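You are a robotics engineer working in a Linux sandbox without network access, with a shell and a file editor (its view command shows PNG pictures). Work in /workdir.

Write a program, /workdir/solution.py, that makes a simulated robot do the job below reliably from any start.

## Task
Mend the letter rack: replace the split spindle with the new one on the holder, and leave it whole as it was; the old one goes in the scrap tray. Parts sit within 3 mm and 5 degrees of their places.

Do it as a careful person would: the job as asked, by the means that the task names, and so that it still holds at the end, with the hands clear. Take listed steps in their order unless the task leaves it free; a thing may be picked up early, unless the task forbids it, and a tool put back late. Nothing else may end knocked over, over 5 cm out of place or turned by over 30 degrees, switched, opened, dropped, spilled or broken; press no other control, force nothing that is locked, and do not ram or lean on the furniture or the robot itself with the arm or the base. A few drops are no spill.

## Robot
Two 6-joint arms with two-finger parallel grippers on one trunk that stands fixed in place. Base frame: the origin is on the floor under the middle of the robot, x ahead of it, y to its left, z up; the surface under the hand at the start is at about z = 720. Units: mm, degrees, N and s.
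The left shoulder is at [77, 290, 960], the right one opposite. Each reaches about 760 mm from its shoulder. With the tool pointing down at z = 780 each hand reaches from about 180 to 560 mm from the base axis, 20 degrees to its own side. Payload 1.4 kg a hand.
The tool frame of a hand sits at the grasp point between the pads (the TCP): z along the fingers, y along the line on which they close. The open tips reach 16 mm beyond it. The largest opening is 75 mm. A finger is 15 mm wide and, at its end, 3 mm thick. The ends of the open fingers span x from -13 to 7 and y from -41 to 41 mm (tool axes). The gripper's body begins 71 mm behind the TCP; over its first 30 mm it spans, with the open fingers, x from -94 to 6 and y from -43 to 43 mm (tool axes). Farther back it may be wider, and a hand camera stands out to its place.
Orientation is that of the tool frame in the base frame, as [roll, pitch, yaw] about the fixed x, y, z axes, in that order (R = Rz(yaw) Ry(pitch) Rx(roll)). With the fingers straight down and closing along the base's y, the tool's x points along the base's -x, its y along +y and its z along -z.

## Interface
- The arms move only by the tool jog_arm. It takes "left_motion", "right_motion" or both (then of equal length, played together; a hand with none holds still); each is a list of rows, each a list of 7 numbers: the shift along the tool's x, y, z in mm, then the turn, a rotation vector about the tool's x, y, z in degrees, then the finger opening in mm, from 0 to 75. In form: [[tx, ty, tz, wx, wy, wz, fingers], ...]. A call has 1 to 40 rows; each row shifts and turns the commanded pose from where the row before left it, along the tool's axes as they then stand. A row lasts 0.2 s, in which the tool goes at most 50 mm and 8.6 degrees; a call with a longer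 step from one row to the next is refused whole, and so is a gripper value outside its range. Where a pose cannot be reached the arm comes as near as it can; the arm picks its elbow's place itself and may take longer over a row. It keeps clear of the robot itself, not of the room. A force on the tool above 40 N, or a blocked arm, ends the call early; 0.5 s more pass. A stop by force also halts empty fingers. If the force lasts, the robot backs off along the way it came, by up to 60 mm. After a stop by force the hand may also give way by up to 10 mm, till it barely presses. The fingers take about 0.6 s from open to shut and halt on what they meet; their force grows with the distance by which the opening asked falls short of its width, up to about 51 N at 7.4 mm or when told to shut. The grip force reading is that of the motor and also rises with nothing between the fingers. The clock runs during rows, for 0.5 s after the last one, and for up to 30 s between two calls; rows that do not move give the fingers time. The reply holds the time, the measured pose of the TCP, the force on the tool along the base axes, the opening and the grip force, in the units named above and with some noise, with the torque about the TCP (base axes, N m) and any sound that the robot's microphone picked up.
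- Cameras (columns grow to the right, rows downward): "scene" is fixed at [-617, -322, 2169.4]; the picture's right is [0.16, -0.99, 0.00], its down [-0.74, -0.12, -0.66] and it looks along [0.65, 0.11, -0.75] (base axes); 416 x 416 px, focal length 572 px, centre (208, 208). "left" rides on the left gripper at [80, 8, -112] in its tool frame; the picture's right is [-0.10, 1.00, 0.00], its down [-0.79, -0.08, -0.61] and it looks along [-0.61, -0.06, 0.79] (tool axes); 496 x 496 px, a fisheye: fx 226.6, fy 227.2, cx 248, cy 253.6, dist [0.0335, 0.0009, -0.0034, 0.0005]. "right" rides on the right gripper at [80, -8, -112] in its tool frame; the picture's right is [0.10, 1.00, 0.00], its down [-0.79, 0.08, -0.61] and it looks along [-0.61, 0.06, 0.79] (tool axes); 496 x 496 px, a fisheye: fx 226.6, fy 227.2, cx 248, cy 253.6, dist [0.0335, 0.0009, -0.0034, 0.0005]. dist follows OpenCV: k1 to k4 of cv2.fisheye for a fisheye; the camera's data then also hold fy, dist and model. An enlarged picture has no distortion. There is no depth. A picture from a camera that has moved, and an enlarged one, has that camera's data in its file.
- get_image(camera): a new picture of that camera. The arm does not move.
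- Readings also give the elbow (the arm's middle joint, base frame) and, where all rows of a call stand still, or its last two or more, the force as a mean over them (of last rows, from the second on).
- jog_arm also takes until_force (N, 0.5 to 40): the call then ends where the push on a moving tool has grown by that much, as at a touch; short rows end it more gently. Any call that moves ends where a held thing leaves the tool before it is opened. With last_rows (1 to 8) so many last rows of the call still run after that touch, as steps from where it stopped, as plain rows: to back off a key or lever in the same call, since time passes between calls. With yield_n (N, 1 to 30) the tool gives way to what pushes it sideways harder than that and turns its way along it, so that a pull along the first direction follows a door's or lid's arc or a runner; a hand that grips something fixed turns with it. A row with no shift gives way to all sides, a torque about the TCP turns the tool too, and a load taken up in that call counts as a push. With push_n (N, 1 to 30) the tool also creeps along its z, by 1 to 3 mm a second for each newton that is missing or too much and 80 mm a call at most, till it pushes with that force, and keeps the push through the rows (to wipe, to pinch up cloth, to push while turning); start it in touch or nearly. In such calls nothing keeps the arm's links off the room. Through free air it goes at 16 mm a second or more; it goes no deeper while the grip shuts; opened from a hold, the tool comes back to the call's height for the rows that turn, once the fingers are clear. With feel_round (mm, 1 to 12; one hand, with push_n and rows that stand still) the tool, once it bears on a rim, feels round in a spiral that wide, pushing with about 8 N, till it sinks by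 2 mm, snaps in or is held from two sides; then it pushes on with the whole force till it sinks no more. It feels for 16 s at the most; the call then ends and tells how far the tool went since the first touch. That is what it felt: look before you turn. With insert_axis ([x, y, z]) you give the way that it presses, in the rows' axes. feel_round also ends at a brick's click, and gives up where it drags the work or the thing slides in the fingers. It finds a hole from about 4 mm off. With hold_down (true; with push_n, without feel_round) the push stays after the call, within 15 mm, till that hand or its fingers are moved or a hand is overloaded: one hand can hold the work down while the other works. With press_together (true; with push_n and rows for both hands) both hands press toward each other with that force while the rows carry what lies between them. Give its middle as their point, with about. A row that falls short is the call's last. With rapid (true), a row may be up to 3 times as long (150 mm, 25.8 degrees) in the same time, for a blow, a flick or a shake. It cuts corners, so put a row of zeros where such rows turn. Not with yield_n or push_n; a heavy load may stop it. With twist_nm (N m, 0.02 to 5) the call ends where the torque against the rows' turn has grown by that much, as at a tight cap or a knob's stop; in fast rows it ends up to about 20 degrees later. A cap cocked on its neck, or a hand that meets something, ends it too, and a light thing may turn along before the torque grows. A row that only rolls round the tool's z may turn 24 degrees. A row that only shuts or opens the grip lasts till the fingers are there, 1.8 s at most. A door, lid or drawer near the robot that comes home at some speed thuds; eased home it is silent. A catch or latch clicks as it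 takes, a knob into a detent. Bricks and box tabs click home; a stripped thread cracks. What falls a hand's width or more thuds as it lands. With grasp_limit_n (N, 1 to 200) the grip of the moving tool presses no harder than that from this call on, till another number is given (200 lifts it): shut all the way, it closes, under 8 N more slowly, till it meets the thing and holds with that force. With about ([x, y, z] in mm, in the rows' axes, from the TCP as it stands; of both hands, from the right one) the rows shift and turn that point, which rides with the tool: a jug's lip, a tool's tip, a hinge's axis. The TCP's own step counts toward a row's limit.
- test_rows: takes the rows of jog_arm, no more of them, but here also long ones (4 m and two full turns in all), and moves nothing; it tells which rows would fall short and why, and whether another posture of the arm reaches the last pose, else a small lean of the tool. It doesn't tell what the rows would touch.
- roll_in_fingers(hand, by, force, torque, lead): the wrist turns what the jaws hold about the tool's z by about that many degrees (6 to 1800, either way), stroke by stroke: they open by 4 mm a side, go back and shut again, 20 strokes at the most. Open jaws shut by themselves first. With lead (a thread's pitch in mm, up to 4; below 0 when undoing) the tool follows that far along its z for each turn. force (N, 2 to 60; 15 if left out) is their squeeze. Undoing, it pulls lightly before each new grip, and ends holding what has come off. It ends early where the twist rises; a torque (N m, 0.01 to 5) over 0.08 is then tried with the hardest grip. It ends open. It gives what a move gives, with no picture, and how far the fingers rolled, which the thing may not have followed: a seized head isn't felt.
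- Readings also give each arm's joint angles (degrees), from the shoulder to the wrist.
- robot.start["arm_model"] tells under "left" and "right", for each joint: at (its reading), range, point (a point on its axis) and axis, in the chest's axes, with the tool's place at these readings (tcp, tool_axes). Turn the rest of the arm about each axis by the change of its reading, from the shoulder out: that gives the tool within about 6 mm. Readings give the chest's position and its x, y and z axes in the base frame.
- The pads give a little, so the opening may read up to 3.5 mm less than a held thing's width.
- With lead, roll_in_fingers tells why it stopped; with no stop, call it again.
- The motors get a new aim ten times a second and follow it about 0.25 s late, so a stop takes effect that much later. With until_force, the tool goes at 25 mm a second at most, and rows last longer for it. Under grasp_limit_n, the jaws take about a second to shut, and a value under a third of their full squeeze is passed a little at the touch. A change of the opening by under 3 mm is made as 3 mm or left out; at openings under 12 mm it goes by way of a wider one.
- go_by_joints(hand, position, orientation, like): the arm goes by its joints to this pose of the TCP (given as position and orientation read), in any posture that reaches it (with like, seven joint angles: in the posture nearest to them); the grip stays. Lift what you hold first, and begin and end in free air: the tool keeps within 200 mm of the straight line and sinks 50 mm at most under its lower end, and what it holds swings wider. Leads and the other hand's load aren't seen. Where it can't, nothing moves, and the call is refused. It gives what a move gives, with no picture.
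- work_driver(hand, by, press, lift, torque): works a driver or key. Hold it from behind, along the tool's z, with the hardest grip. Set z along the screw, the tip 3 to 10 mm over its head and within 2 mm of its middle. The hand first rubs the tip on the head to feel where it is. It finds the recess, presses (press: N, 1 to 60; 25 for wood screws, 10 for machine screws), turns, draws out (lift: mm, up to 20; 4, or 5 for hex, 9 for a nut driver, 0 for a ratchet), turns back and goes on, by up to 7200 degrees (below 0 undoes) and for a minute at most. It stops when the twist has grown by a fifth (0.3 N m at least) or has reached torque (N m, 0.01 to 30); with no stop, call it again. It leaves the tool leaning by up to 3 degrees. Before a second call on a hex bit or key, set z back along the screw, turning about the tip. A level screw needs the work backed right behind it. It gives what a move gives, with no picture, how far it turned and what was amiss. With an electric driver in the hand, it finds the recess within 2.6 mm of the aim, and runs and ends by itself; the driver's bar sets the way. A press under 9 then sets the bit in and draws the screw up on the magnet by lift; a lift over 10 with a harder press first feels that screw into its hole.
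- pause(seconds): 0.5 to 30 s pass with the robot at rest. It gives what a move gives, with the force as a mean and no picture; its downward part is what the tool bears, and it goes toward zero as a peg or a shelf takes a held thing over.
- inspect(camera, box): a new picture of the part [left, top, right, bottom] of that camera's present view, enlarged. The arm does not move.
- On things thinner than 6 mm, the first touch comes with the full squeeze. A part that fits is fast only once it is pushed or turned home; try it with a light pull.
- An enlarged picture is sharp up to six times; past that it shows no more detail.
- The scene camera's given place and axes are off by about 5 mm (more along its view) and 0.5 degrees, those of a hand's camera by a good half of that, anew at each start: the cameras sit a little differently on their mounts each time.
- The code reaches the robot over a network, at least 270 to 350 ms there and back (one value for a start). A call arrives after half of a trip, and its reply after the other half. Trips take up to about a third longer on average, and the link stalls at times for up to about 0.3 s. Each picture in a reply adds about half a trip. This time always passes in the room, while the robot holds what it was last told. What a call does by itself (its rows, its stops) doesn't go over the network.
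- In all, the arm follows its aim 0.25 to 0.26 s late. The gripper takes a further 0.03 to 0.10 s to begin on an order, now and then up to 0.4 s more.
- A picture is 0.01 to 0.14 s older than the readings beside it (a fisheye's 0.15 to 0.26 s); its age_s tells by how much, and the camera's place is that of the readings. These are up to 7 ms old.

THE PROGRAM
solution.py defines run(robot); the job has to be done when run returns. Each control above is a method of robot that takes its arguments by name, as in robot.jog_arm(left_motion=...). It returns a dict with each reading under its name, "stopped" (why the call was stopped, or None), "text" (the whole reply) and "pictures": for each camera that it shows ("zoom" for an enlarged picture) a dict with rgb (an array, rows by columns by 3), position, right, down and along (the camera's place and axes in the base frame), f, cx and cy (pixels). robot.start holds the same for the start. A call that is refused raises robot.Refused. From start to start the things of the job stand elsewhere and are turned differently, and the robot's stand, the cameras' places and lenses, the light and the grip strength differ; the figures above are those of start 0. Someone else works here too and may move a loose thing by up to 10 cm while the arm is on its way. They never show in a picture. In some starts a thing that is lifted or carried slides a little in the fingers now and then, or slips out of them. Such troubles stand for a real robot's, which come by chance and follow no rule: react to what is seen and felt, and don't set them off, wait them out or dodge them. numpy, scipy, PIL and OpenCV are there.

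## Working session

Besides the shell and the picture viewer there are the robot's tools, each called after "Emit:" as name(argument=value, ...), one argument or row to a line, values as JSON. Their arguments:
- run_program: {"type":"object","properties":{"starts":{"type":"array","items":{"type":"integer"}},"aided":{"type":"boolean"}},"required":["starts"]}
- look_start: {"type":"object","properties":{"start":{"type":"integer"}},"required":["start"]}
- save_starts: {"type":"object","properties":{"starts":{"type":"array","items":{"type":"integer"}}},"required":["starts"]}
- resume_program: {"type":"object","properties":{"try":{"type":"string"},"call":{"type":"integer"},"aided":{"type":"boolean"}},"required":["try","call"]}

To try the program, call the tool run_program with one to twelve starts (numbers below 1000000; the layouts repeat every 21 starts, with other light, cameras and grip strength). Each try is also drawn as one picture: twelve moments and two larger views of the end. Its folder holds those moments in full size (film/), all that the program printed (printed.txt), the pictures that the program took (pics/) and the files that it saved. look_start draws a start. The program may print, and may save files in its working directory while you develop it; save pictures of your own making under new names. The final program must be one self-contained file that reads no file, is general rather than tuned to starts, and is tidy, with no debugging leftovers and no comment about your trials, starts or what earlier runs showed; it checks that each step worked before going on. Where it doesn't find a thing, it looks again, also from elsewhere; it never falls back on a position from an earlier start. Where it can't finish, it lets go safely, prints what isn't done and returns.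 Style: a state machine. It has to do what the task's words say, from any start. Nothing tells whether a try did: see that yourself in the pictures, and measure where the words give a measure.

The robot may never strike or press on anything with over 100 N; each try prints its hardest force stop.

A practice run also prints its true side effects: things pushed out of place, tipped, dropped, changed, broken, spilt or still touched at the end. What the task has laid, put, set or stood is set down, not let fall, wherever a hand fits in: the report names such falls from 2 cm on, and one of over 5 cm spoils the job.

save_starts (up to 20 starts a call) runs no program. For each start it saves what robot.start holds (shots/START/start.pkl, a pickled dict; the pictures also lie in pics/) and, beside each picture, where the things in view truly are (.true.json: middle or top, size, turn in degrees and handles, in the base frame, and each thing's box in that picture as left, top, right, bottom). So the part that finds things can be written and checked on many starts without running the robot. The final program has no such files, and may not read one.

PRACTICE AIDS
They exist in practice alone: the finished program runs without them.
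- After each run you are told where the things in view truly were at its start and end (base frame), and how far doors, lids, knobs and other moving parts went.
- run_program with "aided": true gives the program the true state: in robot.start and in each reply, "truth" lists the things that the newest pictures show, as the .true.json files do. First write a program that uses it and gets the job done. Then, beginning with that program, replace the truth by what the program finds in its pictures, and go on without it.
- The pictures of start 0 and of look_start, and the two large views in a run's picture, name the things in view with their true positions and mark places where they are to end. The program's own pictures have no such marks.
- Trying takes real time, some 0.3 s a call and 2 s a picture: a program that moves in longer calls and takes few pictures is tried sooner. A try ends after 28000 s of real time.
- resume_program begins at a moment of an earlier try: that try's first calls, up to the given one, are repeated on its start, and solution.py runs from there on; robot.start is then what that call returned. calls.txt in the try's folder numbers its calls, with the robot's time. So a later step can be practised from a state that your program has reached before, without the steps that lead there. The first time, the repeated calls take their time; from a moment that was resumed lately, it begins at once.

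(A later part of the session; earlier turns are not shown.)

```bash
cd /workdir; cat src/65_world.py; echo; echo ======; cat src/80_motion.py
```

```text
# ----------------------------------------------------------------------------
# What the robot knows of the table and the things on it
# ----------------------------------------------------------------------------

TABLE_AREA = ((120, 1000), (-650, 650))
DOUBTFUL, SEEN, SURE = 0.3, 0.5, 0.65


class Table:
    """The places at which pictures have shown the bare table top."""

    CELL = 10

    def __init__(self):
        xs, ys = (np.arange(a, b, self.CELL) for a, b in TABLE_AREA)
        self.cells = flat_poses(grid(xs, ys), [0], TABLE_Z)[:, :3, 3]
        self.bare = np.zeros((len(xs), len(ys)), np.uint8)

    def add(self, view):
        pixels = view.pixels(self.cells)
        seen = view.inside(pixels) & (norm(self.cells - view.camera.point) < 700)
        columns, rows = pixels[seen].round().astype(int).T
        self.bare.reshape(-1)[seen] |= view.shares[rows, columns, TABLE] > 0.7

    def room(self, points):
        """How far the bare top reaches round each point."""
        bare = cv2.medianBlur(self.bare, 3)
        room = cv2.distanceTransform(np.pad(bare[1:-1, 1:-1], 1), cv2.DIST_L2, 5) * self.CELL
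        index = ((points[..., :2] - self.cells[0, :2]) / self.CELL).round().astype(int)
        index = np.clip(index, 0, np.array(room.shape) - 1)
        return room[index[..., 0], index[..., 1]]


def around(point, reach=150):
    return [(value - reach, value + reach) for value in point[:2]]


class World:
    def __init__(self, robot):
        self.robot = robot
        self.hands = [Hand(robot.start, name) for name in SIDES]
        self.table, self.beam = Table(), make_beam()
        self.rack, self.holder, self.tray, self.leaflet = make_rack(), make_holder(), make_tray(), make_leaflet()
        self.rail, self.finials = make_rail(), [make_finial(), make_finial()]
        self.split, self.new = make_spindle("split spindle", WORN), make_spindle("new spindle", PALE)
        self.sound = [make_spindle("spindle", PALE), make_spindle("spindle", PALE)]
        self.new.sit(self.holder, pose([0, 0, HOLDER_FOOT]))
        self.seats = {self.rail: pose([0, 0, RAIL_FOOT])}
        for finial, x in zip(self.finials, (-POST_X, POST_X)):
            self.seats[finial] = pose([x, 0, FINIAL_FOOT])
        for spindle, x in zip([self.split, *self.sound], (0, -PITCH, PITCH)):
            self.seats[spindle] = pose([x, 0, SPINDLE_FOOT])
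        for part, seat in self.seats.items():
            part.sit(self.rack, seat)
        self.things = [self.rack, self.holder, self.tray, self.leaflet, self.new, *self.seats]
        self.seats[self.new] = self.seats[self.split]
        self.greyness = {x: 0.0 for x in (0, -PITCH, PITCH)}
        self.sounds = []

    @property
    def complete(self):
        return not self.missing and all(hand.calibrated for hand in self.hands)

    @property
    def missing(self):
        return [thing for thing in self.things if not thing.known]

    def other(self, hand):
        return self.hands[1 - self.hands.index(hand)]

    def group(self, thing):
        """A thing and what sits in it."""
        return [thing] + [other for other in self.things if other.parent is thing]

    def known(self, without=()):
        return [thing for thing in self.things if thing.root.known and thing not in without]

    def obstacles(self, without=None):
        return [self.beam] + self.known([without])

    def covers(self, bodies):
        """What may hide the bodies from a camera."""
        return [body for hand in self.hands for body in hand.bodies] + self.known(bodies)

    def take(self, reply):
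        """Takes over the readings and sounds of a reply."""
        for hand in self.hands:
            if hand.name + "_position" in reply:
                hand.take(reply)
        self.sounds += re.findall(r"heard: (.*)", reply["text"])
        return reply

    def picture(self, hand):
        return View(self.take(self.robot.get_image(camera=hand.name))["pictures"][hand.name], hand.camera)

    def close_up(self, hand, points):
        """An enlarged picture of some points and 25 mm round them."""
        pixels = hand.lens.pixels(points)
        low, high = pixels.min(0), pixels.max(0)
        margin = 25 * hand.lens.focal[0] / norm(points - hand.camera.point).min()
        half = int(np.clip((high - low).max() / 2 + margin, 42, 130))
        middle = np.clip((low + high) / 2, half, hand.lens.size - half).astype(int)
        reply = self.robot.inspect(camera=hand.name, box=np.r_[middle - half, middle + half].tolist())
        return View(self.take(reply)["pictures"]["zoom"], hand.camera)

    def _try_poses(self, view, frame, bodies, poses, spread):
        """(share, fit, pose) for those poses of a frame near which a picture confirms bodies, the best first."""
        before, found = frame.local, []
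        for frame.local in poses:
            fit = Fit({frame: spread}).follow([view], bodies, self.covers(bodies), np.clip(bodies[0].size / 15, 4, 12))
            confirmed, shown = fit.support(*bodies)
            found.append((2.5 * confirmed - shown, fit.share(*bodies), fit, frame.local))
        frame.local = before
        return [item[1:] for item in sorted(found, key=lambda item: -item[0]) if item[1] > DOUBTFUL]

    def _floor(self, point):
        """The thing whose floor lies under a point, and that floor's height; or None and 0."""
        for host in (self.tray, self.rack, self.holder):
            low, high = host.solids[0].cloud.min(0), host.solids[0].cloud.max(0)
            if host.known and (np.abs(apply(inverse(host.world), point) - (low + high) / 2) < (high - low) / 2)[:2].all():
                return host, high[2]
        return None, 0.0

    def _on_floor(self, view, part, T):
        """A part's pose on the table, moved along the line of sight onto the floor that it shows against."""
        middle = apply(T, part.centre)
        sight = (view.camera.point - middle) / (view.camera.point - middle)[2]
        return shifted(T, sight * self._floor(middle + 10 * sight)[1])

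    def _free_seats(self, part):
        """(host, seat) for the seats that a part belongs in and no other part has taken."""
        seats = [(self.rack, self.seats[part])] + [(self.holder, pose([0, 0, HOLDER_FOOT]))] * (part is self.new)
        return [(host, seat) for host, seat in seats
                if host.known and not any(np.allclose(other.local, seat) for other in self.group(host)[1:])]

    def locate(self, hand, view, thing, area, spread=(10, 10, 0, 0, 0, 8), guesses=()):
        """Searches a picture for a loose thing. If a close-up confirms it, moves it there."""
        group = self.group(thing)
        search = Search(view, group, self.covers(group))
        poses = [T for rest, period in thing.rests for T in search.find(rest, period, area)]
        if isinstance(thing, Part):
            poses = [self._on_floor(view, thing, T) for T in poses]
        poses = [T for _, _, T in self._try_poses(view, thing, group, [*poses, *guesses], spread)]
        while poses:
            near = [norm(apply(T, thing.centre) - apply(poses[0], thing.centre)) < thing.size for T in poses]
            close = self.close_up(hand, apply(poses[0], thing.cloud))
            for share, fit, T in self._try_poses(close, thing, group, itertools.compress(poses, near), spread)[:1]:
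                if share > SEEN:
                    thing.local = T
                    return fit
            poses = [T for T, tried in zip(poses, near) if not tried]
        return None

    def recover(self, hand, view, thing, area):
        """Searches a picture for a thing whose place is not known: on any floor, askew, or in a seat."""
        thing.ride_on(None)
        if not isinstance(thing, Part):
            thing.known = bool(self.locate(hand, view, thing, area))
            return
        seats, thing.spread = self._free_seats(thing), ASKEW
        guesses = [shifted(host.world @ seat, height * UP) for host, seat in seats for height in (0, thing.depth)]
        thing.known = bool(self.locate(hand, view, thing, area, (10, 10, 5, 6, 6, 8), guesses))
        for host, seat in seats:
            if thing.known and lean(thing.world) < 6 and norm(thing.point - apply(host.world, seat[:3, 3])) < 6:
                thing.sit(host, seat)
        if thing.known and thing is self.split and self._floor(thing.middle)[0] is self.tray:
            thing.ride_on(self.tray)

    def _find_in_fingers(self, hand, view, so_far):
        """Tries which way a held part has slid or swung between the pads."""
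        slides = [pose([x, 0, z]) for x, z in grid((-6, 0, 6), (-6, 0, 6))]
        swings = [turned([0, angle, 0]) for angle in (-60, -45, -30, -20, -10, 10, 20, 30, 45, 60)]
        poses = [pose(PADS) @ change @ pose(-np.array(PADS)) @ hand.grip.local for change in slides + swings]
        for share, _, T in self._try_poses(view, hand.grip, [hand.held], poses, (4, 1, 4, 2, 8, 2))[:1]:
            if share > max(SEEN, so_far + 0.2):
                hand.grip.local = T

    def survey(self):
        """Calibrates the hands on the rack, maps the table and searches it for what is not yet known."""
        views = {hand: self.picture(hand) for hand in self.hands}
        rack, place = self.rack, self.rack.local
        fits = {hand: self.locate(hand, view, rack, TABLE_AREA, (15, 15, 15, 4, 4, 8))
                for hand, view in views.items()}
        seeing = [hand for hand in self.hands if fits[hand]]
        if not seeing:
            return
        if rack.known and norm(rack.point - place[:3, 3]) < 20:
            rack.local, spread = place, (3, 3, 0, 0, 0, 2)
        else:
            rack.sit(None, flat_poses([rack.point[:2]], [heading(rack.world[:3, 0])], TABLE_Z)[0])
            spread = (50, 50, 0, 0, 0, 20)
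        fit = Fit({rack: spread, **{hand: hand.spread for hand in seeing}})
        fit.match([edges for hand in seeing for edges in fits[hand].edges])
        for hand in seeing:
            hand.calibrated = True
            self.table.add(views[hand])
            for thing in self.missing:
                self.recover(hand, views[hand], thing, TABLE_AREA)

    def _align(self, hand, views, reach):
        free = {thing: thing.spread for thing in self.known([self.leaflet]) if thing.parent is None}
        free[hand] = hand.spread
        if hand.held:
            free[hand.grip] = (2, 1, 2, 2, 5, 2)
        bodies = self.known([self.leaflet])
        fit = Fit(free).follow(views[:1], bodies, self.covers(bodies), reach)
        return fit.follow(views, bodies, self.covers(bodies), 2.5) if views[1:] else fit

    def _doubtful(self, fit, wanted):
        """The loose things that a fit should have confirmed and has not."""
        loose = [thing for thing in self.known([self.leaflet]) if thing.parent is None]
        limits = {thing: (5, SEEN) if thing in wanted else (25, DOUBTFUL / 2) for thing in loose}
        return [thing for thing, (shown, share) in limits.items()
                if fit.support(*self.group(thing))[1] > shown and fit.share(*self.group(thing)) < share]

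    def look(self, hand, wanted, points=None):
        """Corrects the hand and the things in its view, and searches for those that have moved."""
        views = [self.picture(hand)] + ([] if points is None else [self.close_up(hand, points)])
        wanted = [thing.root for thing in wanted]
        fit = self._align(hand, views, 8)
        for reach in (4, 16):
            if set(self._doubtful(fit, wanted)) & set(wanted):
                confirmed = fit.support(*self.things)[0]
                fit.undo()
                other = self._align(hand, views, reach)
                fit = other if other.support(*self.things)[0] > confirmed else fit
                fit.redo()
        doubtful = self._doubtful(fit, wanted)
        held = fit.share(hand.held) if hand.held else 1.0
        if doubtful or held < SURE:
            moved = [thing for root in doubtful for thing in self.group(root)]
            if fit.share(*self.known([hand.held, *moved])) < SEEN:
                fit.undo()
            if held < SURE:
                self._find_in_fingers(hand, views[-1], held)
            fits = [self.locate(hand, views[0], thing, around(thing.point)) for thing in doubtful]
            close_ups = [found.edges[0].view for found in fits if found]
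            fit = self._align(hand, views + close_ups, 3 if close_ups else 8)
        self.table.add(views[0])
        if self.split.parent is self.rack and fit.share(self.rack) > SEEN:
            self._tell_spindles(views[0])
        return fit

    def _tell_spindles(self, view):
        """Takes the spindle that has looked the most weathered so far for the split one."""
        spindles = [self.split, *self.sound]
        for spindle in spindles:
            pixels = view.pixels(apply(spindle.world, np.outer(np.arange(14, 82, 3), UP)))
            shown = view.inside(pixels) & (view.cast([spindle, *self.covers([spindle])], pixels)[1] == 0)
            shares = colour_shares(view.sample(pixels[None]))[0, shown]
            self.greyness[spindle.local[0, 3]] += (shares[:, WORN] - 1.5 * shares[:, PALE]).sum()
        for spindle, x in zip(spindles, sorted(self.greyness, key=self.greyness.get, reverse=True)):
            self.seats[spindle] = pose([x, 0, SPINDLE_FOOT])
            spindle.sit(self.rack, self.seats[spindle])
        self.seats[self.new] = self.seats[self.split]



======
# ----------------------------------------------------------------------------
# Moving the soft arms
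# ----------------------------------------------------------------------------

LASTING_LEAD = 55.0  # mm by which a command may lead its hand when a call ends


def effort(A, B):
    """How many rows the steps from poses A to poses B take at full pace."""
    return np.maximum(norm(B[..., :3, 3] - A[..., :3, 3]) / 40, turn_between(A, B) / 7.5)


class Push:
    """A hand's push on what it touches now: at a point of the tool, upwards (way 1) or downwards (way -1)."""

    def __init__(self, hand, point, way):
        self.hand, self.force = hand, 0.0
        self.angles = hand.arm.solve(hand.read)[0]
        self.origin = hand.read @ inverse(hand.arm.forward(self.angles))
        self.lead = hand.arm.give(self.angles + hand.errors, point, way * UP)
        self.most = hand.arm.strength(hand.read, way)
        self.softness = norm((self.commands([1.0])[0] - hand.read)[:3, 3])

    def commands(self, forces):
        return self.origin @ self.hand.arm.forward(self.angles + np.outer(np.minimum(forces, self.most), self.lead))


class Motion:
    def __init__(self, world, planner):
        self.world, self.planner = world, planner

    def _jog(self, steps):
        """Leads each of some hands' commands through its poses, one to a row."""
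        rows = {hand.name + "_motion": hand.rows(poses) for hand, poses in steps.items()}
        reply = self.world.take(self.world.robot.jog_arm(**rows))
        halted = reply["stopped"] or ("out of reach" in reply["text"] and "a pose is out of reach")
        if halted:
            self.world.take(self.world.robot.pause(seconds=1))
        for hand in self.world.hands:
            if "now the measured one" in reply["text"] or (halted and hand in steps):
                hand.command = hand.read
            elif hand in steps:
                hand.command = steps[hand][-1]
        for hand in self.world.hands:
            if hand.held and hand.gap < LEAST_GAP:
                part = hand.let_go()
                part.known = False
                raise Trouble(f"the {part.name} slipped out")
        if halted:
            raise Trouble(halted)

    def play(self, hand, commands, still=0):
        """Leads a hand's command through some poses, and then rests for some rows."""
        steps = [hand.command]
        for command in commands:
            steps += list(line(steps[-1], command, 1 + int(effort(steps[-1], command))))
        steps = steps[1:] + steps[-1:] * still
        room = hand.arm.solve(np.array([hand.command, *steps]))[1]
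        if room.min() < min(1.0, room[0] - 0.5):
            raise Trouble("a pose is out of reach")
        for begin in range(0, len(steps), 40):
            self._jog({hand: steps[begin:begin + 40]})

    def fingers(self, hand, opening):
        if hand.opening != opening:
            hand.opening = opening
            self.play(hand, [], still=4)

    def glide(self, hand, path, pace=0.6):
        """Follows a path of closely spaced poses, setting off and arriving gently."""
        run = np.r_[0, np.cumsum(effort(path[:-1], path[1:]))]
        if run[-1] > 0.05:
            parts = np.linspace(0, 1, 3 + int(run[-1] / pace))[1:]
            spots = np.interp(parts ** 2 * (3 - 2 * parts) * run[-1], run, np.arange(len(path)))
            index = np.minimum(spots.astype(int), len(path) - 2)
            poses = [between(path[k], path[k + 1], spot - k) for k, spot in zip(index, spots)]
            self.play(hand, hand.commands(np.array(poses)))

    def straight(self, hand, goal):
        self.glide(hand, line(hand.world, goal, 50), pace=0.3)

    def travel(self, hand, goal):
        """Goes up and over to a pose. If the other hand bars the way, that one goes home first."""
        other = self.world.other(hand)
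        legs = self.planner.route(hand, goal)
        if legs is None:
            self._follow(other, self.planner.route(other, other.home))
            legs = self.planner.route(hand, goal)
        self._follow(hand, legs)

    def _follow(self, hand, legs):
        if legs is None:
            raise Trouble(f"there is no free way for the {hand.name} hand")
        for leg in legs:
            self.glide(hand, leg, pace=0.45 if hand.held else 0.6)
        hand.command = between(hand.command, hand.read, 1 / 3)

    def go_home(self, hand):
        if effort(hand.world, hand.home) > 1:
            self.travel(hand, hand.home)

    def steer(self, hand, frame, goal, rise=None):
        """One step of a frame of the hand towards a pose; with rise, to above or below it."""
        shift = 0.7 * (goal[:3, 3] - frame.point)
        if rise is not None:
            shift[2] = rise
        turn = rotvec(goal @ inverse(frame.world))
        turn *= 0.6 * (norm(turn) > 0.5)
        self.play(hand, [pose(frame.point + shift) @ turned(turn) @ pose(-frame.point) @ hand.command])

    def settle(self, hand, frame, goal, level=True):
        """Brings a frame of the hand to a pose; with level false, only to above or below it."""
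        for _ in range(8):
            off = goal[:3, 3] - frame.point
            if norm(off * [1, 1, 0.6 * level]) < 0.7 and turn_between(goal, frame.world) < 0.9:
                break
            self.steer(hand, frame, goal, None if level else 0.0)

    def lower(self, hand, frame, goal):
        """Lowers a frame of the hand towards a pose till it meets something. Returns its height above it."""
        free_lag = hand.lag + 4
        while hand.lag < free_lag + 5 and frame.point[2] > goal[2, 3] - 8:
            before = frame.point[2]
            self.steer(hand, frame, goal if hand.lag < free_lag + 3 else frame.world, -2.5)
            if frame.point[2] < before - 1.5:
                free_lag = hand.lag
        return frame.point[2] - goal[2, 3]

    def lift(self, hand, start, height):
        """Draws the held part straight up to some height above a pose."""
        while hand.held.point[2] < start[2, 3] + height:
            if hand.lag < -25:
                raise Trouble(f"the {hand.held.name} is stuck")
            self.steer(hand, hand.held, start, 3.5)

    def press(self, forces):
        """Raises some pushes together to their forces for a moment, then eases them to what can last."""
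        lead = max(push.softness * min(force, push.most) for push, force in forces.items())
        count, lasting = 3 + int(lead / 25), min(1.0, LASTING_LEAD / lead)
        steps = {}
        for push, force in forces.items():
            ramps = [np.linspace(push.force, force, count)[1:], [force] * 2]
            ramps += [np.linspace(force, lasting * force, count)[1:]] if lasting < 1 else []
            steps[push.hand], push.force = push.commands(np.concatenate(ramps)), lasting * force
        self._jog(steps)

    def ease(self, hand):
        """Stops pushing."""
        self.play(hand, line(hand.command, hand.read, 1 + int(5 * effort(hand.command, hand.read))), still=1)
```

```bash
cd /workdir; cat src/70_plan.py
```

```text
# ----------------------------------------------------------------------------
# Planning: which hand goes where, how it is turned, and by which way
# ----------------------------------------------------------------------------

HOVER_Z = TABLE_Z + 135
AMPLE = 20.0
BRUSH = 3.0  # the fingertips may brush the table


class Trouble(Exception):
    """A step cannot be done as planned."""


class Moved(Trouble):
    """A thing is no longer where the plan needs it."""


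class Places:
    """Poses at which a part may be set down in a host or on the table, with their costs."""

    def __init__(self, host, poses, costs, firm=False):
        self.host, self.poses, self.costs, self.firm = host, poses, costs, firm


def clearance(spheres, obstacles):
    """For each set of spheres, its least distance from the table and the obstacles, up to AMPLE."""
    centres, radii = spheres
    gaps = np.minimum(centres[..., 2] - TABLE_Z + BRUSH, AMPLE + radii)
    for thing in obstacles:
        reach = thing.size / 2 + thing.margin + AMPLE
        near = norm(centres - thing.middle) < reach + radii
        if near.any():
            gaps[near] = np.minimum(gaps[near], thing.distance(centres[near]) - thing.margin)
    return (gaps - radii).min(-1)


def separation(spheres, others):
    """For each set of spheres, its least distance from one other set."""
    centres, radii = spheres
    gaps = (cdist(centres.reshape(-1, 3), others[0]) - others[1]).min(1)
    return (gaps.reshape(centres.shape[:-1]) - radii).min(-1)


def raised(poses, heights):
    poses = poses.copy()
    poses[..., 2, 3] += heights
    return poses


def opening_for(load):
    """The fingers' gap for taking or leaving a load, given as points of the tool frame."""
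    return round(np.ptp(load[:, 1]) + 15) if len(load) else 0


def hover(poses, load=NO_LOAD, least=35.0):
    """The poses lifted till the fingertips and a load pass over everything."""
    lowest = apply(poses, np.r_[load, [(0, 0, 20)]])[..., 2].min(-1)
    return raised(poses, np.maximum(HOVER_Z - lowest, least))


def scarce(amount, least, enough):
    """A cost that is nothing for enough, 2 for the least that will do, and infinite below that."""
    return np.where(amount < least, np.inf, 2 * (np.maximum(enough - amount, 0) / (enough - least)) ** 2)


def firmness(force):
    """The cost of having only so much force for a finial's catch."""
    return 3 * scarce(force, 12, 28)


def fingertip(poses):
    """The point of the shut fingertips, in the tool frame, that touches a level face."""
    down = np.clip(-5 * poses[..., 2, :3], -1, 1)
    return down * [5.6, 2.8, 0] + [0.8, 0, 16]


def leverage(hold_x):
    """How many times harder than the pull a hand must press on the rail, hold_x towards that post."""
    return (POST_X + RACK_END) / (hold_x + RACK_END)


class Planner:
    def __init__(self, world):
        self.world = world
        self.hands = world.hands
        self.rng = np.random.default_rng(0)
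        self.doubt = 0.0

    def rank(self, hand, poses, costs, load=NO_LOAD, without=None, count=1):
        """Costs and indices of the best few poses that the hand can come down to from above."""
        costs = costs + self.doubt * self.rng.random(len(poses))
        costs = costs + scarce(hand.room(poses), 5, 15)
        costs += scarce(poses[:, 2, :3] @ hand.camera.local[:3, 3], -120, 40)
        order = np.flatnonzero(np.isfinite(costs))
        costs[order] += scarce(hand.room(hover(poses[order], load)), 3, 8)
        order = np.argsort(costs)[:min(np.isfinite(costs).sum(), 3000)]
        obstacles, other, found = self.world.obstacles(without), self.world.other(hand), []
        beside = other.spheres(other.world if hand.held else other.home, other.gap)
        for begin in range(0, len(order), 50):
            batch = order[begin:begin + 50]
            if len(found) == count and costs[batch[0]] > found[-1][0]:
                break
            stages = np.array([poses[batch], raised(poses[batch], 15), hover(poses[batch], load)])
            spheres = hand.spheres(stages, opening_for(load))
            gaps = clearance(spheres, obstacles)
            total = costs[batch] + scarce(gaps[0], 1, 4) / 4 + scarce(gaps[1:].min(0), 1, 6) / 2
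            total += scarce(separation((spheres[0][::2], spheres[1]), beside).min(0), 8, 30)
            found = sorted(found + [item for item in zip(total, batch) if np.isfinite(item[0])])[:count]
        return found

    def place(self, hand, part, grasp, places):
        """The cost and the pose of the best of a part's places; or None."""
        poses = places.poses @ grasp
        costs = places.costs + scarce(-np.abs(poses[:, 2, 1]), -0.85, -0.5)
        if places.firm:
            costs = costs + firmness(hand.arm.strength(poses, -1))
        found = self.rank(hand, poses, costs, part.seen_from(grasp), part)
        return (found[0][0], places.poses[found[0][1]]) if found else None

    def parking(self, part):
        """Places for a part on the bare table, away from its edges and other things, best before the rack."""
        rest, period = part.rests[0]
        spots = grid(range(200, 700, 25), range(-500, 501, 25))
        spots = flat_poses(spots, range(0, 360 if period else 1, 30), TABLE_Z)
        points = apply(spots @ rest, part.spheres[:, :3])
        apart = np.min([thing.distance(points).min(-1) - thing.margin for thing in self.world.known([part])], 0)
        costs = scarce(self.world.table.room(points).min(-1), 25, 70) + scarce(apart, 30, 80)
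        away = (spots[:, :3, 3] - part.middle) * [1, 1, 0]
        costs += norm(away) / 300 + 0.5 * (1 + unit(away) @ self.world.rack.world[:3, 1])
        best = np.argsort(costs)[:min(np.isfinite(costs).sum(), 20000 // len(part.symmetries))]
        poses, costs = part.laid(spots[best], costs[best])
        return Places(None, poses, costs + turn_between(poses, part.world) / 120)

    def scrapping(self):
        """Places for the split spindle with one end on the tray's floor and the other on it or just above."""
        spots = self.world.tray.world @ flat_poses(grid((-22, 0, 22), (-8, 8)), range(0, 360, 15), TRAY_FLOOR)
        return Places(self.world.tray, *self.world.split.laid(spots, np.zeros(len(spots))))

    def seating(self, part):
        """Places for a part in its seat; it goes in the way round that it was, if it can."""
        seat = self.world.rack.world @ self.world.seats[part]
        reversal = 3.0 * (part.symmetries[:, part.axis, part.axis] < 0)
        return Places(self.world.rack, seat @ part.symmetries, reversal, part in self.world.finials)

    def picks(self, part, count=1):
        """(cost, hand, symmetry, grasp) for the ways to take a part, the best first."""
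        options = []
        for hand in self.hands:
            for cost, grasp in part.grasps:
                poses = part.world @ part.symmetries @ grasp
                found = self.rank(hand, poses, cost, part.seen_from(grasp), count=count)
                options += [(total, hand, part.symmetries[index], grasp) for total, index in found]
        return sorted(options, key=lambda option: option[0])

    def transfer(self, part, places):
        """The hand and its pose on the part for taking it, if possible so that it can be brought to a place."""
        picks = self.picks(part)
        if not picks:
            raise Trouble(f"no hand can take the {part.name}")
        _, hand, symmetry, grasp = picks[0]
        best, plan = np.inf, (hand, symmetry @ grasp)
        for cost, hand, symmetry, grasp in picks:
            if cost + places.costs.min(initial=np.inf) >= best:
                break
            placing = self.place(hand, part, symmetry @ grasp, places)
            if placing and cost + placing[0] < best:
                best, plan = cost + placing[0], (hand, symmetry @ grasp)
        return plan

    def _holds(self, hand, side):
        """Costs, places along the rail and poses for pressing the rack down with shut fingertips."""
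        rack = self.world.rack.world
        turns = np.array([pose(rotation=hand_rotation(azimuth, tilt, roll)) for azimuth in range(0, 360, 15)
                          for tilt in range(10, 75, 12) for roll in range(-90, 91, 45)])
        turns[:, :3, 3] = -(turns[:, :3, :3] @ fingertip(turns)[..., None])[..., 0]
        places = np.repeat(PITCH * np.array([1.5, 0.5, -0.5]), len(turns))
        poses = np.tile(turns, (3, 1, 1))
        poses[:, :3, 3] += apply(rack, np.outer(side * places, [1, 0, 0]) + RAIL_TOP * UP)
        angles = hand.arm.solve(poses)[0]
        lead = hand.arm.give(angles, [0, 0, 16], -14 * UP) * leverage(places)[:, None]
        costs = (norm(lead) / 20) ** 2 + (angles[:, 5] / 120) ** 2
        costs += firmness(hand.arm.strength(poses, -1) / leverage(places))
        found = self.rank(hand, raised(poses, 5), costs, count=500)
        order = [index for _, index in found]
        return np.array([cost for cost, _ in found]), places[order], poses[order]

    def pull(self, finial):
        """The pulling hand with its pose on the finial, and the holding hand's place and pose on the rack."""
        side = np.sign(finial.local[0, 3])
        holds = {hand: self._holds(self.world.other(hand), side) for hand in self.hands}
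        spheres = {hand: self.world.other(hand).spheres(holds[hand][2], 0) for hand in self.hands}
        best, plan, parking = np.inf, None, self.parking(finial)
        for cost, hand, symmetry, grasp in self.picks(finial, count=4):
            T = finial.world @ symmetry @ grasp
            cost += firmness(hand.arm.strength(T, 1)) + hand.arm.give(hand.arm.solve(T)[0], PADS, UP)[3] ** 2 * 4
            costs, places, poses = holds[hand]
            worth = np.flatnonzero(cost + costs < best)
            if not len(worth):
                continue
            centres, radii = spheres[hand]
            gaps = [separation((centres[worth], radii), hand.spheres(stage, opening_for(finial.seen_from(grasp))))
                    for stage in (T, raised(T, 20), hover(T))]
            total = cost + costs[worth] + scarce(np.min(gaps, axis=0), 3, 15)
            if total.min() < best and self.place(hand, finial, symmetry @ grasp, parking):
                index = worth[total.argmin()]
                best = total.min()
                plan = hand, symmetry @ grasp, places[index], inverse(self.world.rack.world) @ poses[index]
        return plan

    def overlook(self, point):
        """A hand, and a pose from which its camera looks down on a point; or None."""
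        turns = [(azimuth, tilt, back) for azimuth in range(-120, 121, 30) for tilt in (0, 20) for back in (30, 130)]
        options = []
        for hand in self.hands:
            eyes = [pose([*point[:2], TABLE_Z + 300]) @ turned([0, 0, azimuth]) @ pose([-back, 0, 0], hand_rotation(0, tilt))
                    for azimuth, tilt, back in turns]
            poses = np.array(eyes) @ pose(-hand.camera.local[:3, 3])
            found = self.rank(hand, poses, np.array([back / 50 + tilt / 40 for _, tilt, back in turns]))
            options += [(cost, hand, poses[index]) for cost, index in found]
        return min(options, key=lambda option: option[0])[1:] if options else None

    def _sweep(self, hand, A, B):
        """Poses from A to B by evenly turning joints, without a dip."""
        poses = hand.arm.forward(np.linspace(*hand.arm.solve(np.array([A, B]))[0], 50))
        poses[:, 2, 3] = np.maximum(poses[:, 2, 3], np.linspace(A[2, 3], B[2, 3], 50))
        return poses

    def route(self, hand, goal):
        """Legs that lead a hand up, and over everything to a pose; or None."""
        other = self.world.other(hand)
        beside, obstacles = other.spheres(other.world, other.gap, True), self.world.obstacles(hand.held)
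        rise = line(hand.world, hover(hand.world, hand.load, 0.0), 50)
        rise = rise[:max(np.cumprod(hand.room(rise) > min(2, hand.room(hand.world) - 0.5)).sum(), 1)]
        top = rise[-1]
        apart = separation(hand.spheres(rise, hand.gap, True), beside)
        if apart.min() < min(apart[0] - 3, 8):
            return None
        for wanted, vias, lift in itertools.product((12, 4), ([], [hand.home]), (0, 40, 90)):
            stops = [top, raised(top, lift), *vias, raised(goal, lift), goal]
            legs = [self._sweep(hand, A, B) for A, B in zip(stops, stops[1:])]
            path = np.concatenate(legs)
            spheres = hand.spheres(path, hand.gap, True)
            gaps = np.minimum(clearance(spheres, obstacles), separation(spheres, beside))
            room = hand.room(path)
            if gaps.min() >= min(wanted, gaps[0] - 2, gaps[-1] - 2) and room.min() >= min(1, room[0] - 1):
                return [rise] + legs
        return None
```

```bash
cd /workdir; cat src/90_job.py; echo =====; cat dev/t_fall.py; echo =====; cat dev/rec.py; cat dev/mk.sh
```

```text
# ----------------------------------------------------------------------------
# The job, as a state machine
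# ----------------------------------------------------------------------------

State = enum.Enum("State", "SURVEY PULL_FINIAL LIFT_RAIL PARK SCRAP FIT_SPINDLE FIT_RAIL FIT_FINIAL CHECK CLEAR")

MOST_STEPS = 60
MOST_FAILURES = 5
SNUG, SEATED = 2.5, 4.5  # how high a part may stand in its seat, before and after a light push
NUDGES = [(0, 0), (0, 0), (0, 1.5), (0, -1.5), (1.5, 0), (-1.5, 0)]


class Job:
    def __init__(self, robot):
        self.world = World(robot)
        self.planner = Planner(self.world)
        self.motion = Motion(self.world, self.planner)
        self.fast = set(self.world.finials)
        self.checked = False

    def run(self):
        failures = 0
        for _ in range(MOST_STEPS):
            state, part = self.due()
            if state is State.CLEAR or failures > MOST_FAILURES:
                break
            print(state.name, part.name if part else "")
            trouble = self.attempt(getattr(self, state.name.lower()), part)
            if trouble:
                failures += (not isinstance(trouble, Moved)) + 2 * (state is State.SURVEY)
                self.attempt(self.back_off)
            elif state not in (State.SURVEY, State.PARK):
                failures = 0
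            self.planner.doubt = 0.5 * failures
        self.clear()

    def attempt(self, step, *arguments):
        """Runs a step. Returns what went wrong, if anything did."""
        try:
            step(*arguments)
        except (Trouble, self.world.robot.Refused) as trouble:
            print("  trouble:", trouble)
            return trouble
        return None

    def undone(self):
        """The states that the parts' places still call for, in their order, each with its part."""
        world, rack = self.world, self.world.rack
        out = [spindle for spindle in (world.new, *world.sound) if spindle.parent is not rack]
        on = [finial for finial in world.finials if finial.parent is rack]
        steps = [(State.PULL_FINIAL, finial) for finial in on if out]
        if out and world.rail.parent is rack:
            steps += [(State.LIFT_RAIL, world.rail)]
        if world.split.parent is not world.tray:
            steps += [(State.SCRAP, world.split)]
        steps += [(State.FIT_SPINDLE, spindle) for spindle in out]
        if out or world.rail.parent is not rack:
            steps += [(State.FIT_RAIL, world.rail)]
        steps += [(State.FIT_FINIAL, finial) for finial in sorted(world.finials, key=lambda finial: not finial.hand)
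                  if out or finial not in self.fast.intersection(on)]
        return steps + [(State.CHECK, None)] * (not self.checked)

    def due(self):
        """The next state, and the part that it deals with."""
        world = self.world
        steps = [(state, part) for state, part in self.undone() if part is None or part in world.things]
        state, part = steps[0] if steps else (State.CLEAR, None)
        for hand in world.hands:
            if hand.held and (hand.held is not part or not world.complete):
                return State.PARK, hand.held
        return (state, part) if world.complete else (State.SURVEY, None)

    # The states

    def survey(self, _):
        """Looks from one place after another till all is found. The job can go on without leaflet or scrap."""
        world = self.world
        first = not any(hand.calibrated for hand in world.hands)
        for count, lookout in enumerate(LOOKOUTS):
            self.look_out(lookout)
            world.survey()
            if count == 1 and world.rack.known:
                self.seek([thing for thing in world.missing if isinstance(thing, Part)])
            if count >= first and world.complete:
                return
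        world.things = [thing for thing in world.things if thing.known or thing not in (world.leaflet, world.split)]
        if not world.complete:
            raise Trouble("not found: " + ", ".join(thing.name for thing in world.missing))

    def pull_finial(self, finial):
        """One hand holds the rack down while the other pulls ever harder, till the finial comes off."""
        world, motion = self.world, self.motion
        plan = self.planner.pull(finial)
        if plan is None:
            raise Trouble("the hands cannot both reach the rack")
        hand, grasp, place, hold = plan
        helper = world.other(hand)
        motion.go_home(hand)
        self.approach(helper, world.rack, hold, 0, 12)
        if abs(motion.lower(helper, helper, world.rack.world @ hold)) > 7:
            raise Trouble("the fingertips missed the rail")
        holding = Push(helper, fingertip(helper.world), -1)
        self.approach(hand, finial, grasp, opening_for(finial.seen_from(grasp)), 22)
        self.fast.discard(finial)
        self.grip(hand, finial, grasp)
        seat, pulling, heard = finial.world, Push(hand, PADS, 1), len(world.sounds)
        for force in np.arange(5, pulling.most, 2):
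            motion.press({holding: leverage(place) * force + 2, pulling: force})
            if world.sounds[heard:] or finial.point[2] > seat[2, 3] + 10:
                break
        motion.ease(hand)
        if not world.sounds[heard:] and finial.point[2] < seat[2, 3] + 7:
            raise Trouble("the finial does not come off")
        self.draw_out(hand, seat, finial.depth + 8)
        motion.ease(helper)
        motion.straight(helper, raised(helper.world, 12))
        self.confirm(hand, [], apply(finial.world, finial.cloud))

    def lift_rail(self, rail):
        self.fetch(rail, self.planner.seating(rail))

    def park(self, part):
        height, _ = self.deliver(part, self.planner.parking(part))
        if height > 8:
            raise Trouble(f"the {part.name} does not reach the table")
        self.release(part, None)

    def scrap(self, split):
        world = self.world
        places = self.planner.scrapping()
        hand = self.fetch(split, places)
        if self.deliver(split, places)[0] > 8:
            raise Trouble("the split spindle does not reach the tray's floor")
        self.let_go(hand).known = False
        self.motion.straight(hand, hover(hand.world))
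        world.recover(hand, world.picture(hand), split, around(world.tray.point))
        if split.parent is not world.tray:
            raise Trouble("the split spindle is not to be seen in the tray")

    def fit_spindle(self, spindle):
        self.insert(spindle)
        self.release(spindle, self.world.rack)

    def fit_rail(self, rail):
        self.insert(rail)
        self.release(rail, self.world.rack)

    def fit_finial(self, finial):
        """Sets a finial on its post, and presses ever harder till it clicks."""
        heard = len(self.world.sounds)
        hand = self.insert(finial)
        pressing = Push(hand, PADS, -1)
        for force in np.arange(7, pressing.most, 2.5):
            self.motion.press({pressing: force})
            if any("snap" in sound or "click" in sound for sound in self.world.sounds[heard:]):
                break
        else:
            raise Trouble("the finial does not click on")
        self.fast.add(finial)
        self.release(finial, self.world.rack)

    def check(self, _):
        """Looks from one place after another till each part has been seen in its place."""
        world = self.world
        unseen = set(world.group(world.rack)[1:] + world.group(world.tray)[1:])
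        for lookout in LOOKOUTS[1:] + LOOKOUTS[:1]:
            self.look_out(lookout)
            for hand, host in itertools.product(world.hands, (world.rack, world.tray)):
                if unseen.intersection(world.group(host)):
                    fit = world.look(hand, [host], apply(host.world, host.cloud))
                    unseen -= {part for part in world.group(host) if fit.share(part) > SEEN}
            if not unseen:
                self.checked = True
                return
        for part in unseen:
            part.ride_on(None)
            part.known = False
        raise Trouble("not seen in its place: " + ", ".join(part.name for part in unseen))

    def clear(self):
        """Sets down what the hands still hold, takes them away and tells how the job stands."""
        for hand in self.world.hands:
            if hand.held:
                self.attempt(self.park, hand.held)
            if hand.held:
                self.attempt(self.abandon, hand)
        for hand in self.world.hands:
            self.attempt(self.motion.go_home, hand)
        left = [state.name + (f" ({part.name})" if part else "") for state, part in self.undone()]
        print("Not done: " + ", ".join(left) if left else "The letter rack is mended.")

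    # Their steps

    def back_off(self):
        """Stops pushing, and lets go of what has not come out of its seat."""
        for hand in sorted(self.world.hands, key=lambda hand: not hand.held):
            self.motion.ease(hand)
            if hand.held and hand.held.origin:
                origin = hand.held.origin
                self.let_go(hand).sit(*origin)

    def abandon(self, hand):
        """Lowers the held part where it is till it rests on something, and leaves it there."""
        self.motion.lower(hand, hand, raised(hand.world, TABLE_Z - hand.point[2]))
        self.let_go(hand)

    def look_out(self, lookout):
        for hand in self.world.hands:
            self.motion.travel(hand, hand.lookout(*lookout))
            self.motion.fingers(hand, 0)

    def seek(self, parts):
        """Looks down for lost parts from close by: where each was last, behind the rack and before it."""
        world = self.world
        for part in parts:
            for point in [part.middle, *apply(world.rack.world, [(0, 130, 0), (0, 20, 0), (0, -90, 0)])]:
                hand, lookout = self.planner.overlook(point) or (None, None)
                if hand and not part.known:
                    self.motion.travel(hand, lookout)
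                    world.look(hand, [])
                    world.recover(hand, world.picture(hand), part, around(point, 250))

    def confirm(self, hand, things, points=None):
        """Looks, and makes sure that the things are where they are taken to be."""
        fit = self.world.look(hand, things, points)
        for thing in things:
            if max(fit.share(thing), fit.share(*self.world.group(thing.root))) < DOUBTFUL:
                thing.root.known = thing is hand.held
                raise Trouble(f"the {thing.name} is not to be seen where it was")

    def approach(self, hand, thing, local, opening, height):
        """Brings an empty hand to some height above a pose on a thing, looking on the way."""
        planned = thing.world @ local
        self.motion.travel(hand, hover(planned))
        self.motion.fingers(hand, opening)
        self.confirm(hand, [thing])
        if effort(planned, thing.world @ local) > 0.7:
            raise Moved(f"the {thing.root.name} has moved")
        self.motion.straight(hand, raised(thing.world @ local, height))
        self.confirm(hand, [thing], apply(thing.world @ local, [PADS]))
        if effort(planned, thing.world @ local) > 0.7:
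            raise Moved(f"the {thing.root.name} has moved")
        self.motion.settle(hand, hand, thing.world @ local, level=False)

    def grip(self, hand, part, grasp):
        self.motion.straight(hand, raised(part.world @ grasp, 2))
        self.motion.settle(hand, hand, part.world @ grasp)
        opening = hand.opening
        self.motion.fingers(hand, 0)
        if not LEAST_GAP < hand.gap < opening - 6:
            self.motion.fingers(hand, opening)
            raise Trouble(f"the fingers missed the {part.name}")
        part.origin = part.parent, part.local
        hand.hold(part)

    def draw_out(self, hand, start, height):
        self.motion.lift(hand, start, height)
        hand.held.origin = None

    def fetch(self, part, places):
        """Takes a part, unless a hand holds it already, so that it can be brought to one of the places."""
        if part.hand:
            return part.hand
        hand, grasp = self.planner.transfer(part, places)
        self.motion.go_home(self.world.other(hand))
        self.approach(hand, part, grasp, opening_for(part.seen_from(grasp)), 22)
        host, start = part.parent, part.world
        self.grip(hand, part, grasp)
        self.draw_out(hand, start, part.depth + 6 if host else 6)
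        self.confirm(hand, [host] if host else [], apply(part.world, part.cloud))
        return hand

    def deliver(self, part, places):
        """Brings the held part to the best of some places, till it touches. Returns its height, and the place."""
        hand, motion = part.hand, self.motion
        grasp = inverse(part.world) @ hand.world
        placing = self.planner.place(hand, part, grasp, places)
        if placing is None:
            if places.host:
                self.park(part)
            raise Trouble(f"the {part.name} cannot be brought to its place as it is held")
        planned = placing[1]
        place = Frame(planned)
        place.ride_on(places.host)
        things = [part, places.host] if places.host else []
        motion.travel(hand, hover(hand.carrying(planned), hand.load))
        self.confirm(hand, things)
        if effort(planned @ grasp, hand.carrying(place.world)) > 0.7:
            raise Moved(f"the {part.name} or its place has moved")
        motion.straight(hand, hand.carrying(raised(place.world, part.depth + 12)))
        self.confirm(hand, things, apply(part.world, part.cloud))
        motion.settle(hand, part, place.world, level=False)
        return motion.lower(hand, part, place.world), place

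    def insert(self, part):
        """Brings a part into its seat. If it catches, lifts it, looks again and tries a little to the side."""
        world, motion = self.world, self.motion
        hand = self.fetch(part, self.planner.seating(part))
        height, place = self.deliver(part, self.planner.seating(part))
        for nudge in NUDGES:
            if height > SNUG:
                motion.press({Push(hand, PADS, -1): 4})
                motion.ease(hand)
                height = motion.lower(hand, part, place.world)
            if abs(height) <= SEATED:
                return hand
            motion.lift(hand, place.world, max(height, 0) + 5)
            self.confirm(hand, [part, world.rack], apply(part.world, part.cloud))
            goal = shifted(place.world, world.rack.world[:3, :2] @ nudge)
            motion.settle(hand, part, goal, level=False)
            height = motion.lower(hand, part, goal)
        raise Trouble(f"the {part.name} stops {height:.0f} mm from its seat")

    def let_go(self, hand):
        self.motion.ease(hand)
        opening, part = opening_for(hand.load), hand.let_go()
        self.motion.fingers(hand, opening)
        return part

    def release(self, part, host):
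        """Lets go of a part that rests in its seat or on the table, and sees that it stays there."""
        hand = part.hand
        self.let_go(hand)
        if host:
            part.sit(host, self.world.seats[part])
        else:
            rest, spot = part.rests[0][0], pose([*part.middle[:2], TABLE_Z])
            part.sit(None, spot @ part.resting(turn_onto(part.world[:3, :3] @ rest[2, :3], UP) @ part.world[:3, :3]))
            part.spread = FLAT
        self.motion.straight(hand, raised(hand.world, 35))
        self.confirm(hand, [part], apply(part.world, part.cloud))


def run(robot):
    Job(robot).run()


=====
"plan feasibility for parts lying at random places near the rack"
from layouts import *
import time
rng=np.random.default_rng(int(sys.argv[2]));kind=sys.argv[1];tally={}
for i in range(21):
    W=true_world(i);W.table.bare[:]=1;P=Planner(W)
    for k,f in enumerate(W.finials):f.sit(None,pose([200,-500+40*k,720]))
    if kind!='finial':W.rail.sit(None,pose([200,500,720]))
    if kind=='new':W.split.sit(None,pose([200,400,720]))
    part=dict(finial=W.finials[0],new=W.new,split=W.split,rail=W.rail,side=W.rail)[kind]
    for rep in range(2):
        rest=part.rests[-1 if kind!='rail' else 0][0]
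        while True:
            p=apply(W.rack.world,[rng.uniform(-170,170),rng.uniform(-120,130),0]);T=pose(p,rot([0,0,rng.uniform(0,360)]))@rest
            T=shifted(T,UP*W._floor(p)[1]);pts=apply(T,part.spheres[:,:3])
            if min(t.distance(pts).min() for t in W.known([part]))>min(part.spheres[0,3],5.8)-.5:break
        part.sit(None,T);t=time.time();places=P.scrapping() if kind=='split' else P.seating(part)
        try:
            h,g=P.transfer(part,places);res='direct' if P.place(h,part,g,places) else 'park' if P.place(h,part,g,P.parking(part)) else 'stuck'
        except Trouble:res='nopick'
        tally[res]=tally.get(res,0)+1
        if res in('stuck','nopick') or (res=='park' and kind!='side'):print(i,res,p[:2].round(),'in rack',apply(inverse(W.rack.world),p)[:2].round(),'yaw',round(heading((inverse(W.rack.world)@T)[:3,part.axis])),'%.0fs'%(time.time()-t))
print(kind,tally)
=====


# ---- dev: recorder and diagnostics
import pickle, time, traceback
np.set_printoptions(precision=1, suppress=True, linewidth=200)
import builtins, sys
_diag = open('diag.txt', 'w') if 'OFFLINE' not in globals() else sys.stdout
def print(*a):
    builtins.print(*a, file=_diag, flush=True)
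class Recorder:
    def __init__(s, robot):
        s._r = robot; s.start = robot.start; s.Refused = robot.Refused; s.log = []
    def __getattr__(s, name):
        def call(**kw):
            r = getattr(s._r, name)(**kw)
            s.log.append((name, kw, {**r, 'pictures': {c: {k: v for k, v in p.items() if k != 'rgb'} for c, p in r.get('pictures', {}).items()}}))
            extra = [l for l in r['text'].split('\n') if not l.startswith(('left_', 'right_', 'clock', 'chest', 'left joints', 'right joints', 'stops so far'))]
            if extra and name == 'jog_arm': print('    #%d' % len(s.log), extra)
            return r
        return call
def _wrap(cls, name, after):
    old = getattr(cls, name)
    def new(self, *a, **k):
        ctx = after(self, *a, **k); next(ctx)
        r = old(self, *a, **k)
        try: ctx.send(r)
        except StopIteration: pass
        return r
    setattr(cls, name, new)
def _n(w): return '#%d' % len(w.robot.log)
def _desc(h, T):
    q, room, _ = h.arm.solve(T); z = T[:3, 2]
    return '%s t%.0f az%.0f q6 %.0f room%.0f' % (h.name[0], np.degrees(np.arccos(min(1, -z[2]))), heading(z), q[5], room)
_snaps = []
def _snap(w, kind, *args):
    frames = w.things + [h.grip for h in w.hands]
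    ref = lambda x: ('thing', w.things.index(x)) if isinstance(x, Thing) else ('hand', w.hands.index(x)) if isinstance(x, Hand) else [ref(y) for y in x] if isinstance(x, list) else x
    _snaps.append(dict(n=len(w.robot.log), kind=kind, args=[ref(a) for a in args], bare=np.packbits(w.table.bare),
        things=[(frames.index(t.parent) if t.parent else None, t.local, t.known) for t in w.things],
        hands=[dict(errors=h.errors, mount=h.mount.local, grip=h.grip.local, calibrated=h.calibrated, command=h.command, opening=h.opening) for h in w.hands]))
def _state(name):
    def f(j, part):
        _snap(j.world, name, part); yield
    return f
for _s in State:
    if _s.name != 'CLEAR': _wrap(Job, _s.name.lower(), _state(_s.name))
def _recover(w, hand, view, thing, area):
    _snap(w, 'recover', hand, thing, area); yield
_wrap(World, 'recover', _recover)
def _look(w, hand, wanted, points=None):
    _snap(w, 'look', hand, wanted, points)
    p = hand.point; g = hand.grip.local; P = {t: t.point for t in w.things}
    f = yield
    out = ' '.join('%s%.1f' % (t.name[:3], f.share(t)) + ('(%.0f)' % norm(t.point - P[t]) if t.parent is None and norm(t.point - P[t]) > 2.5 else '') for t in w.things if f.support(t)[1] > 10)
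    if hand.held: out += ' held %d/%d' % f.support(hand.held) + ' grip %s %s' % (hand.grip.local[:3, 3] - PADS, rotvec(hand.grip.local))
    print('    %s look %s%s d%s e%s' % (_n(w), hand.name[0], '' if points is None else 'z', hand.point - p, hand.errors), out)
_wrap(World, 'look', _look)
def _locate(w, hand, view, thing, *a):
    f = yield
    print('    %s locate %s %s' % (_n(w), hand.name[0], thing.name), f and ('%.2f' % f.share(*w.group(thing)), int(f.support(*w.group(thing))[0]), thing.point, round(heading(thing.world[:3, 0])), round(lean(thing.world))))
_wrap(World, 'locate', _locate)
def _survey(w):
    _snap(w, 'survey')
    yield
    print('    %s survey' % _n(w), [(t.name[:4], *t.point[:2].round().tolist(), round(heading(t.world[:3, 0]))) for t in w.things[:4] if t.known], [h.errors for h in w.hands])
_wrap(World, 'survey', _survey)
def _travel(m, hand, goal):
    yield
    print('    %s travel' % _n(m.world), _desc(hand, goal), goal[:3, 3].round(), 'off', hand.point - goal[:3, 3])
_wrap(Motion, 'travel', _travel)
def _settle(m, hand, frame, goal, level=True):
    n = len(m.world.robot.log)
    yield
    print('    %s settle %d' % (_n(m.world), len(m.world.robot.log) - n), frame.point - goal[:3, 3], rotvec(frame.world @ inverse(goal)))
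_wrap(Motion, 'settle', _settle)
_trace = []
def _steer(m, hand, frame, goal, rise=None):
    yield
    _trace.append('%.0f:%.1f/%.1f/%.0f' % (frame.point[2] - goal[2, 3], norm((frame.point - goal[:3, 3])[:2]), turn_between(goal, frame.world), hand.lag))
_wrap(Motion, 'steer', _steer)
def _guided(tag):
    def f(m, hand, *a):
        del _trace[:]
        r = yield
        print('    %s %s' % (_n(m.world), tag), r and '%.1f' % r, 'gap', hand.gap, ' '.join(_trace))
    return f
_wrap(Motion, 'lower', _guided('lower')); _wrap(Motion, 'lift', _guided('lift'))
def _press(m, forces):
    yield
    print('    %s push' % _n(m.world), *['%s %.0f moved %s F %s' % (p.hand.name[0], f, p.hand.read[:3, 3] - p.commands([0.])[0][:3, 3], np.array(m.world.robot.log[-1][2][p.hand.name + '_wrist_force'])) for p, f in list(forces.items())[::-1]])
_wrap(Motion, 'press', _press)
def _run(robot): Job(robot).run()
def run(robot):
    rec = Recorder(robot); t0 = time.process_time()
    try: _run(rec)
    except Exception: print(traceback.format_exc()); builtins.print('CRASH')
    finally:
        print('calls', len(rec.log), 'cpu %.0f' % (time.process_time() - t0), 'clock', max([r.get('clock', 0) for _, _, r in rec.log] + [0]))
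        if 'OFFLINE' not in globals(): pickle.dump((robot.start, rec.log, _snaps), open('log.pkl', 'wb'))
#!/bin/bash
# mk.sh            -> final file;  mk.sh rec [extra] -> with recorder
cd /workdir; cat src/*.py > solution.py
for f in "$@"; do cat dev/$f.py >> solution.py; done
python3 -m py_compile solution.py && wc -l solution.py
```

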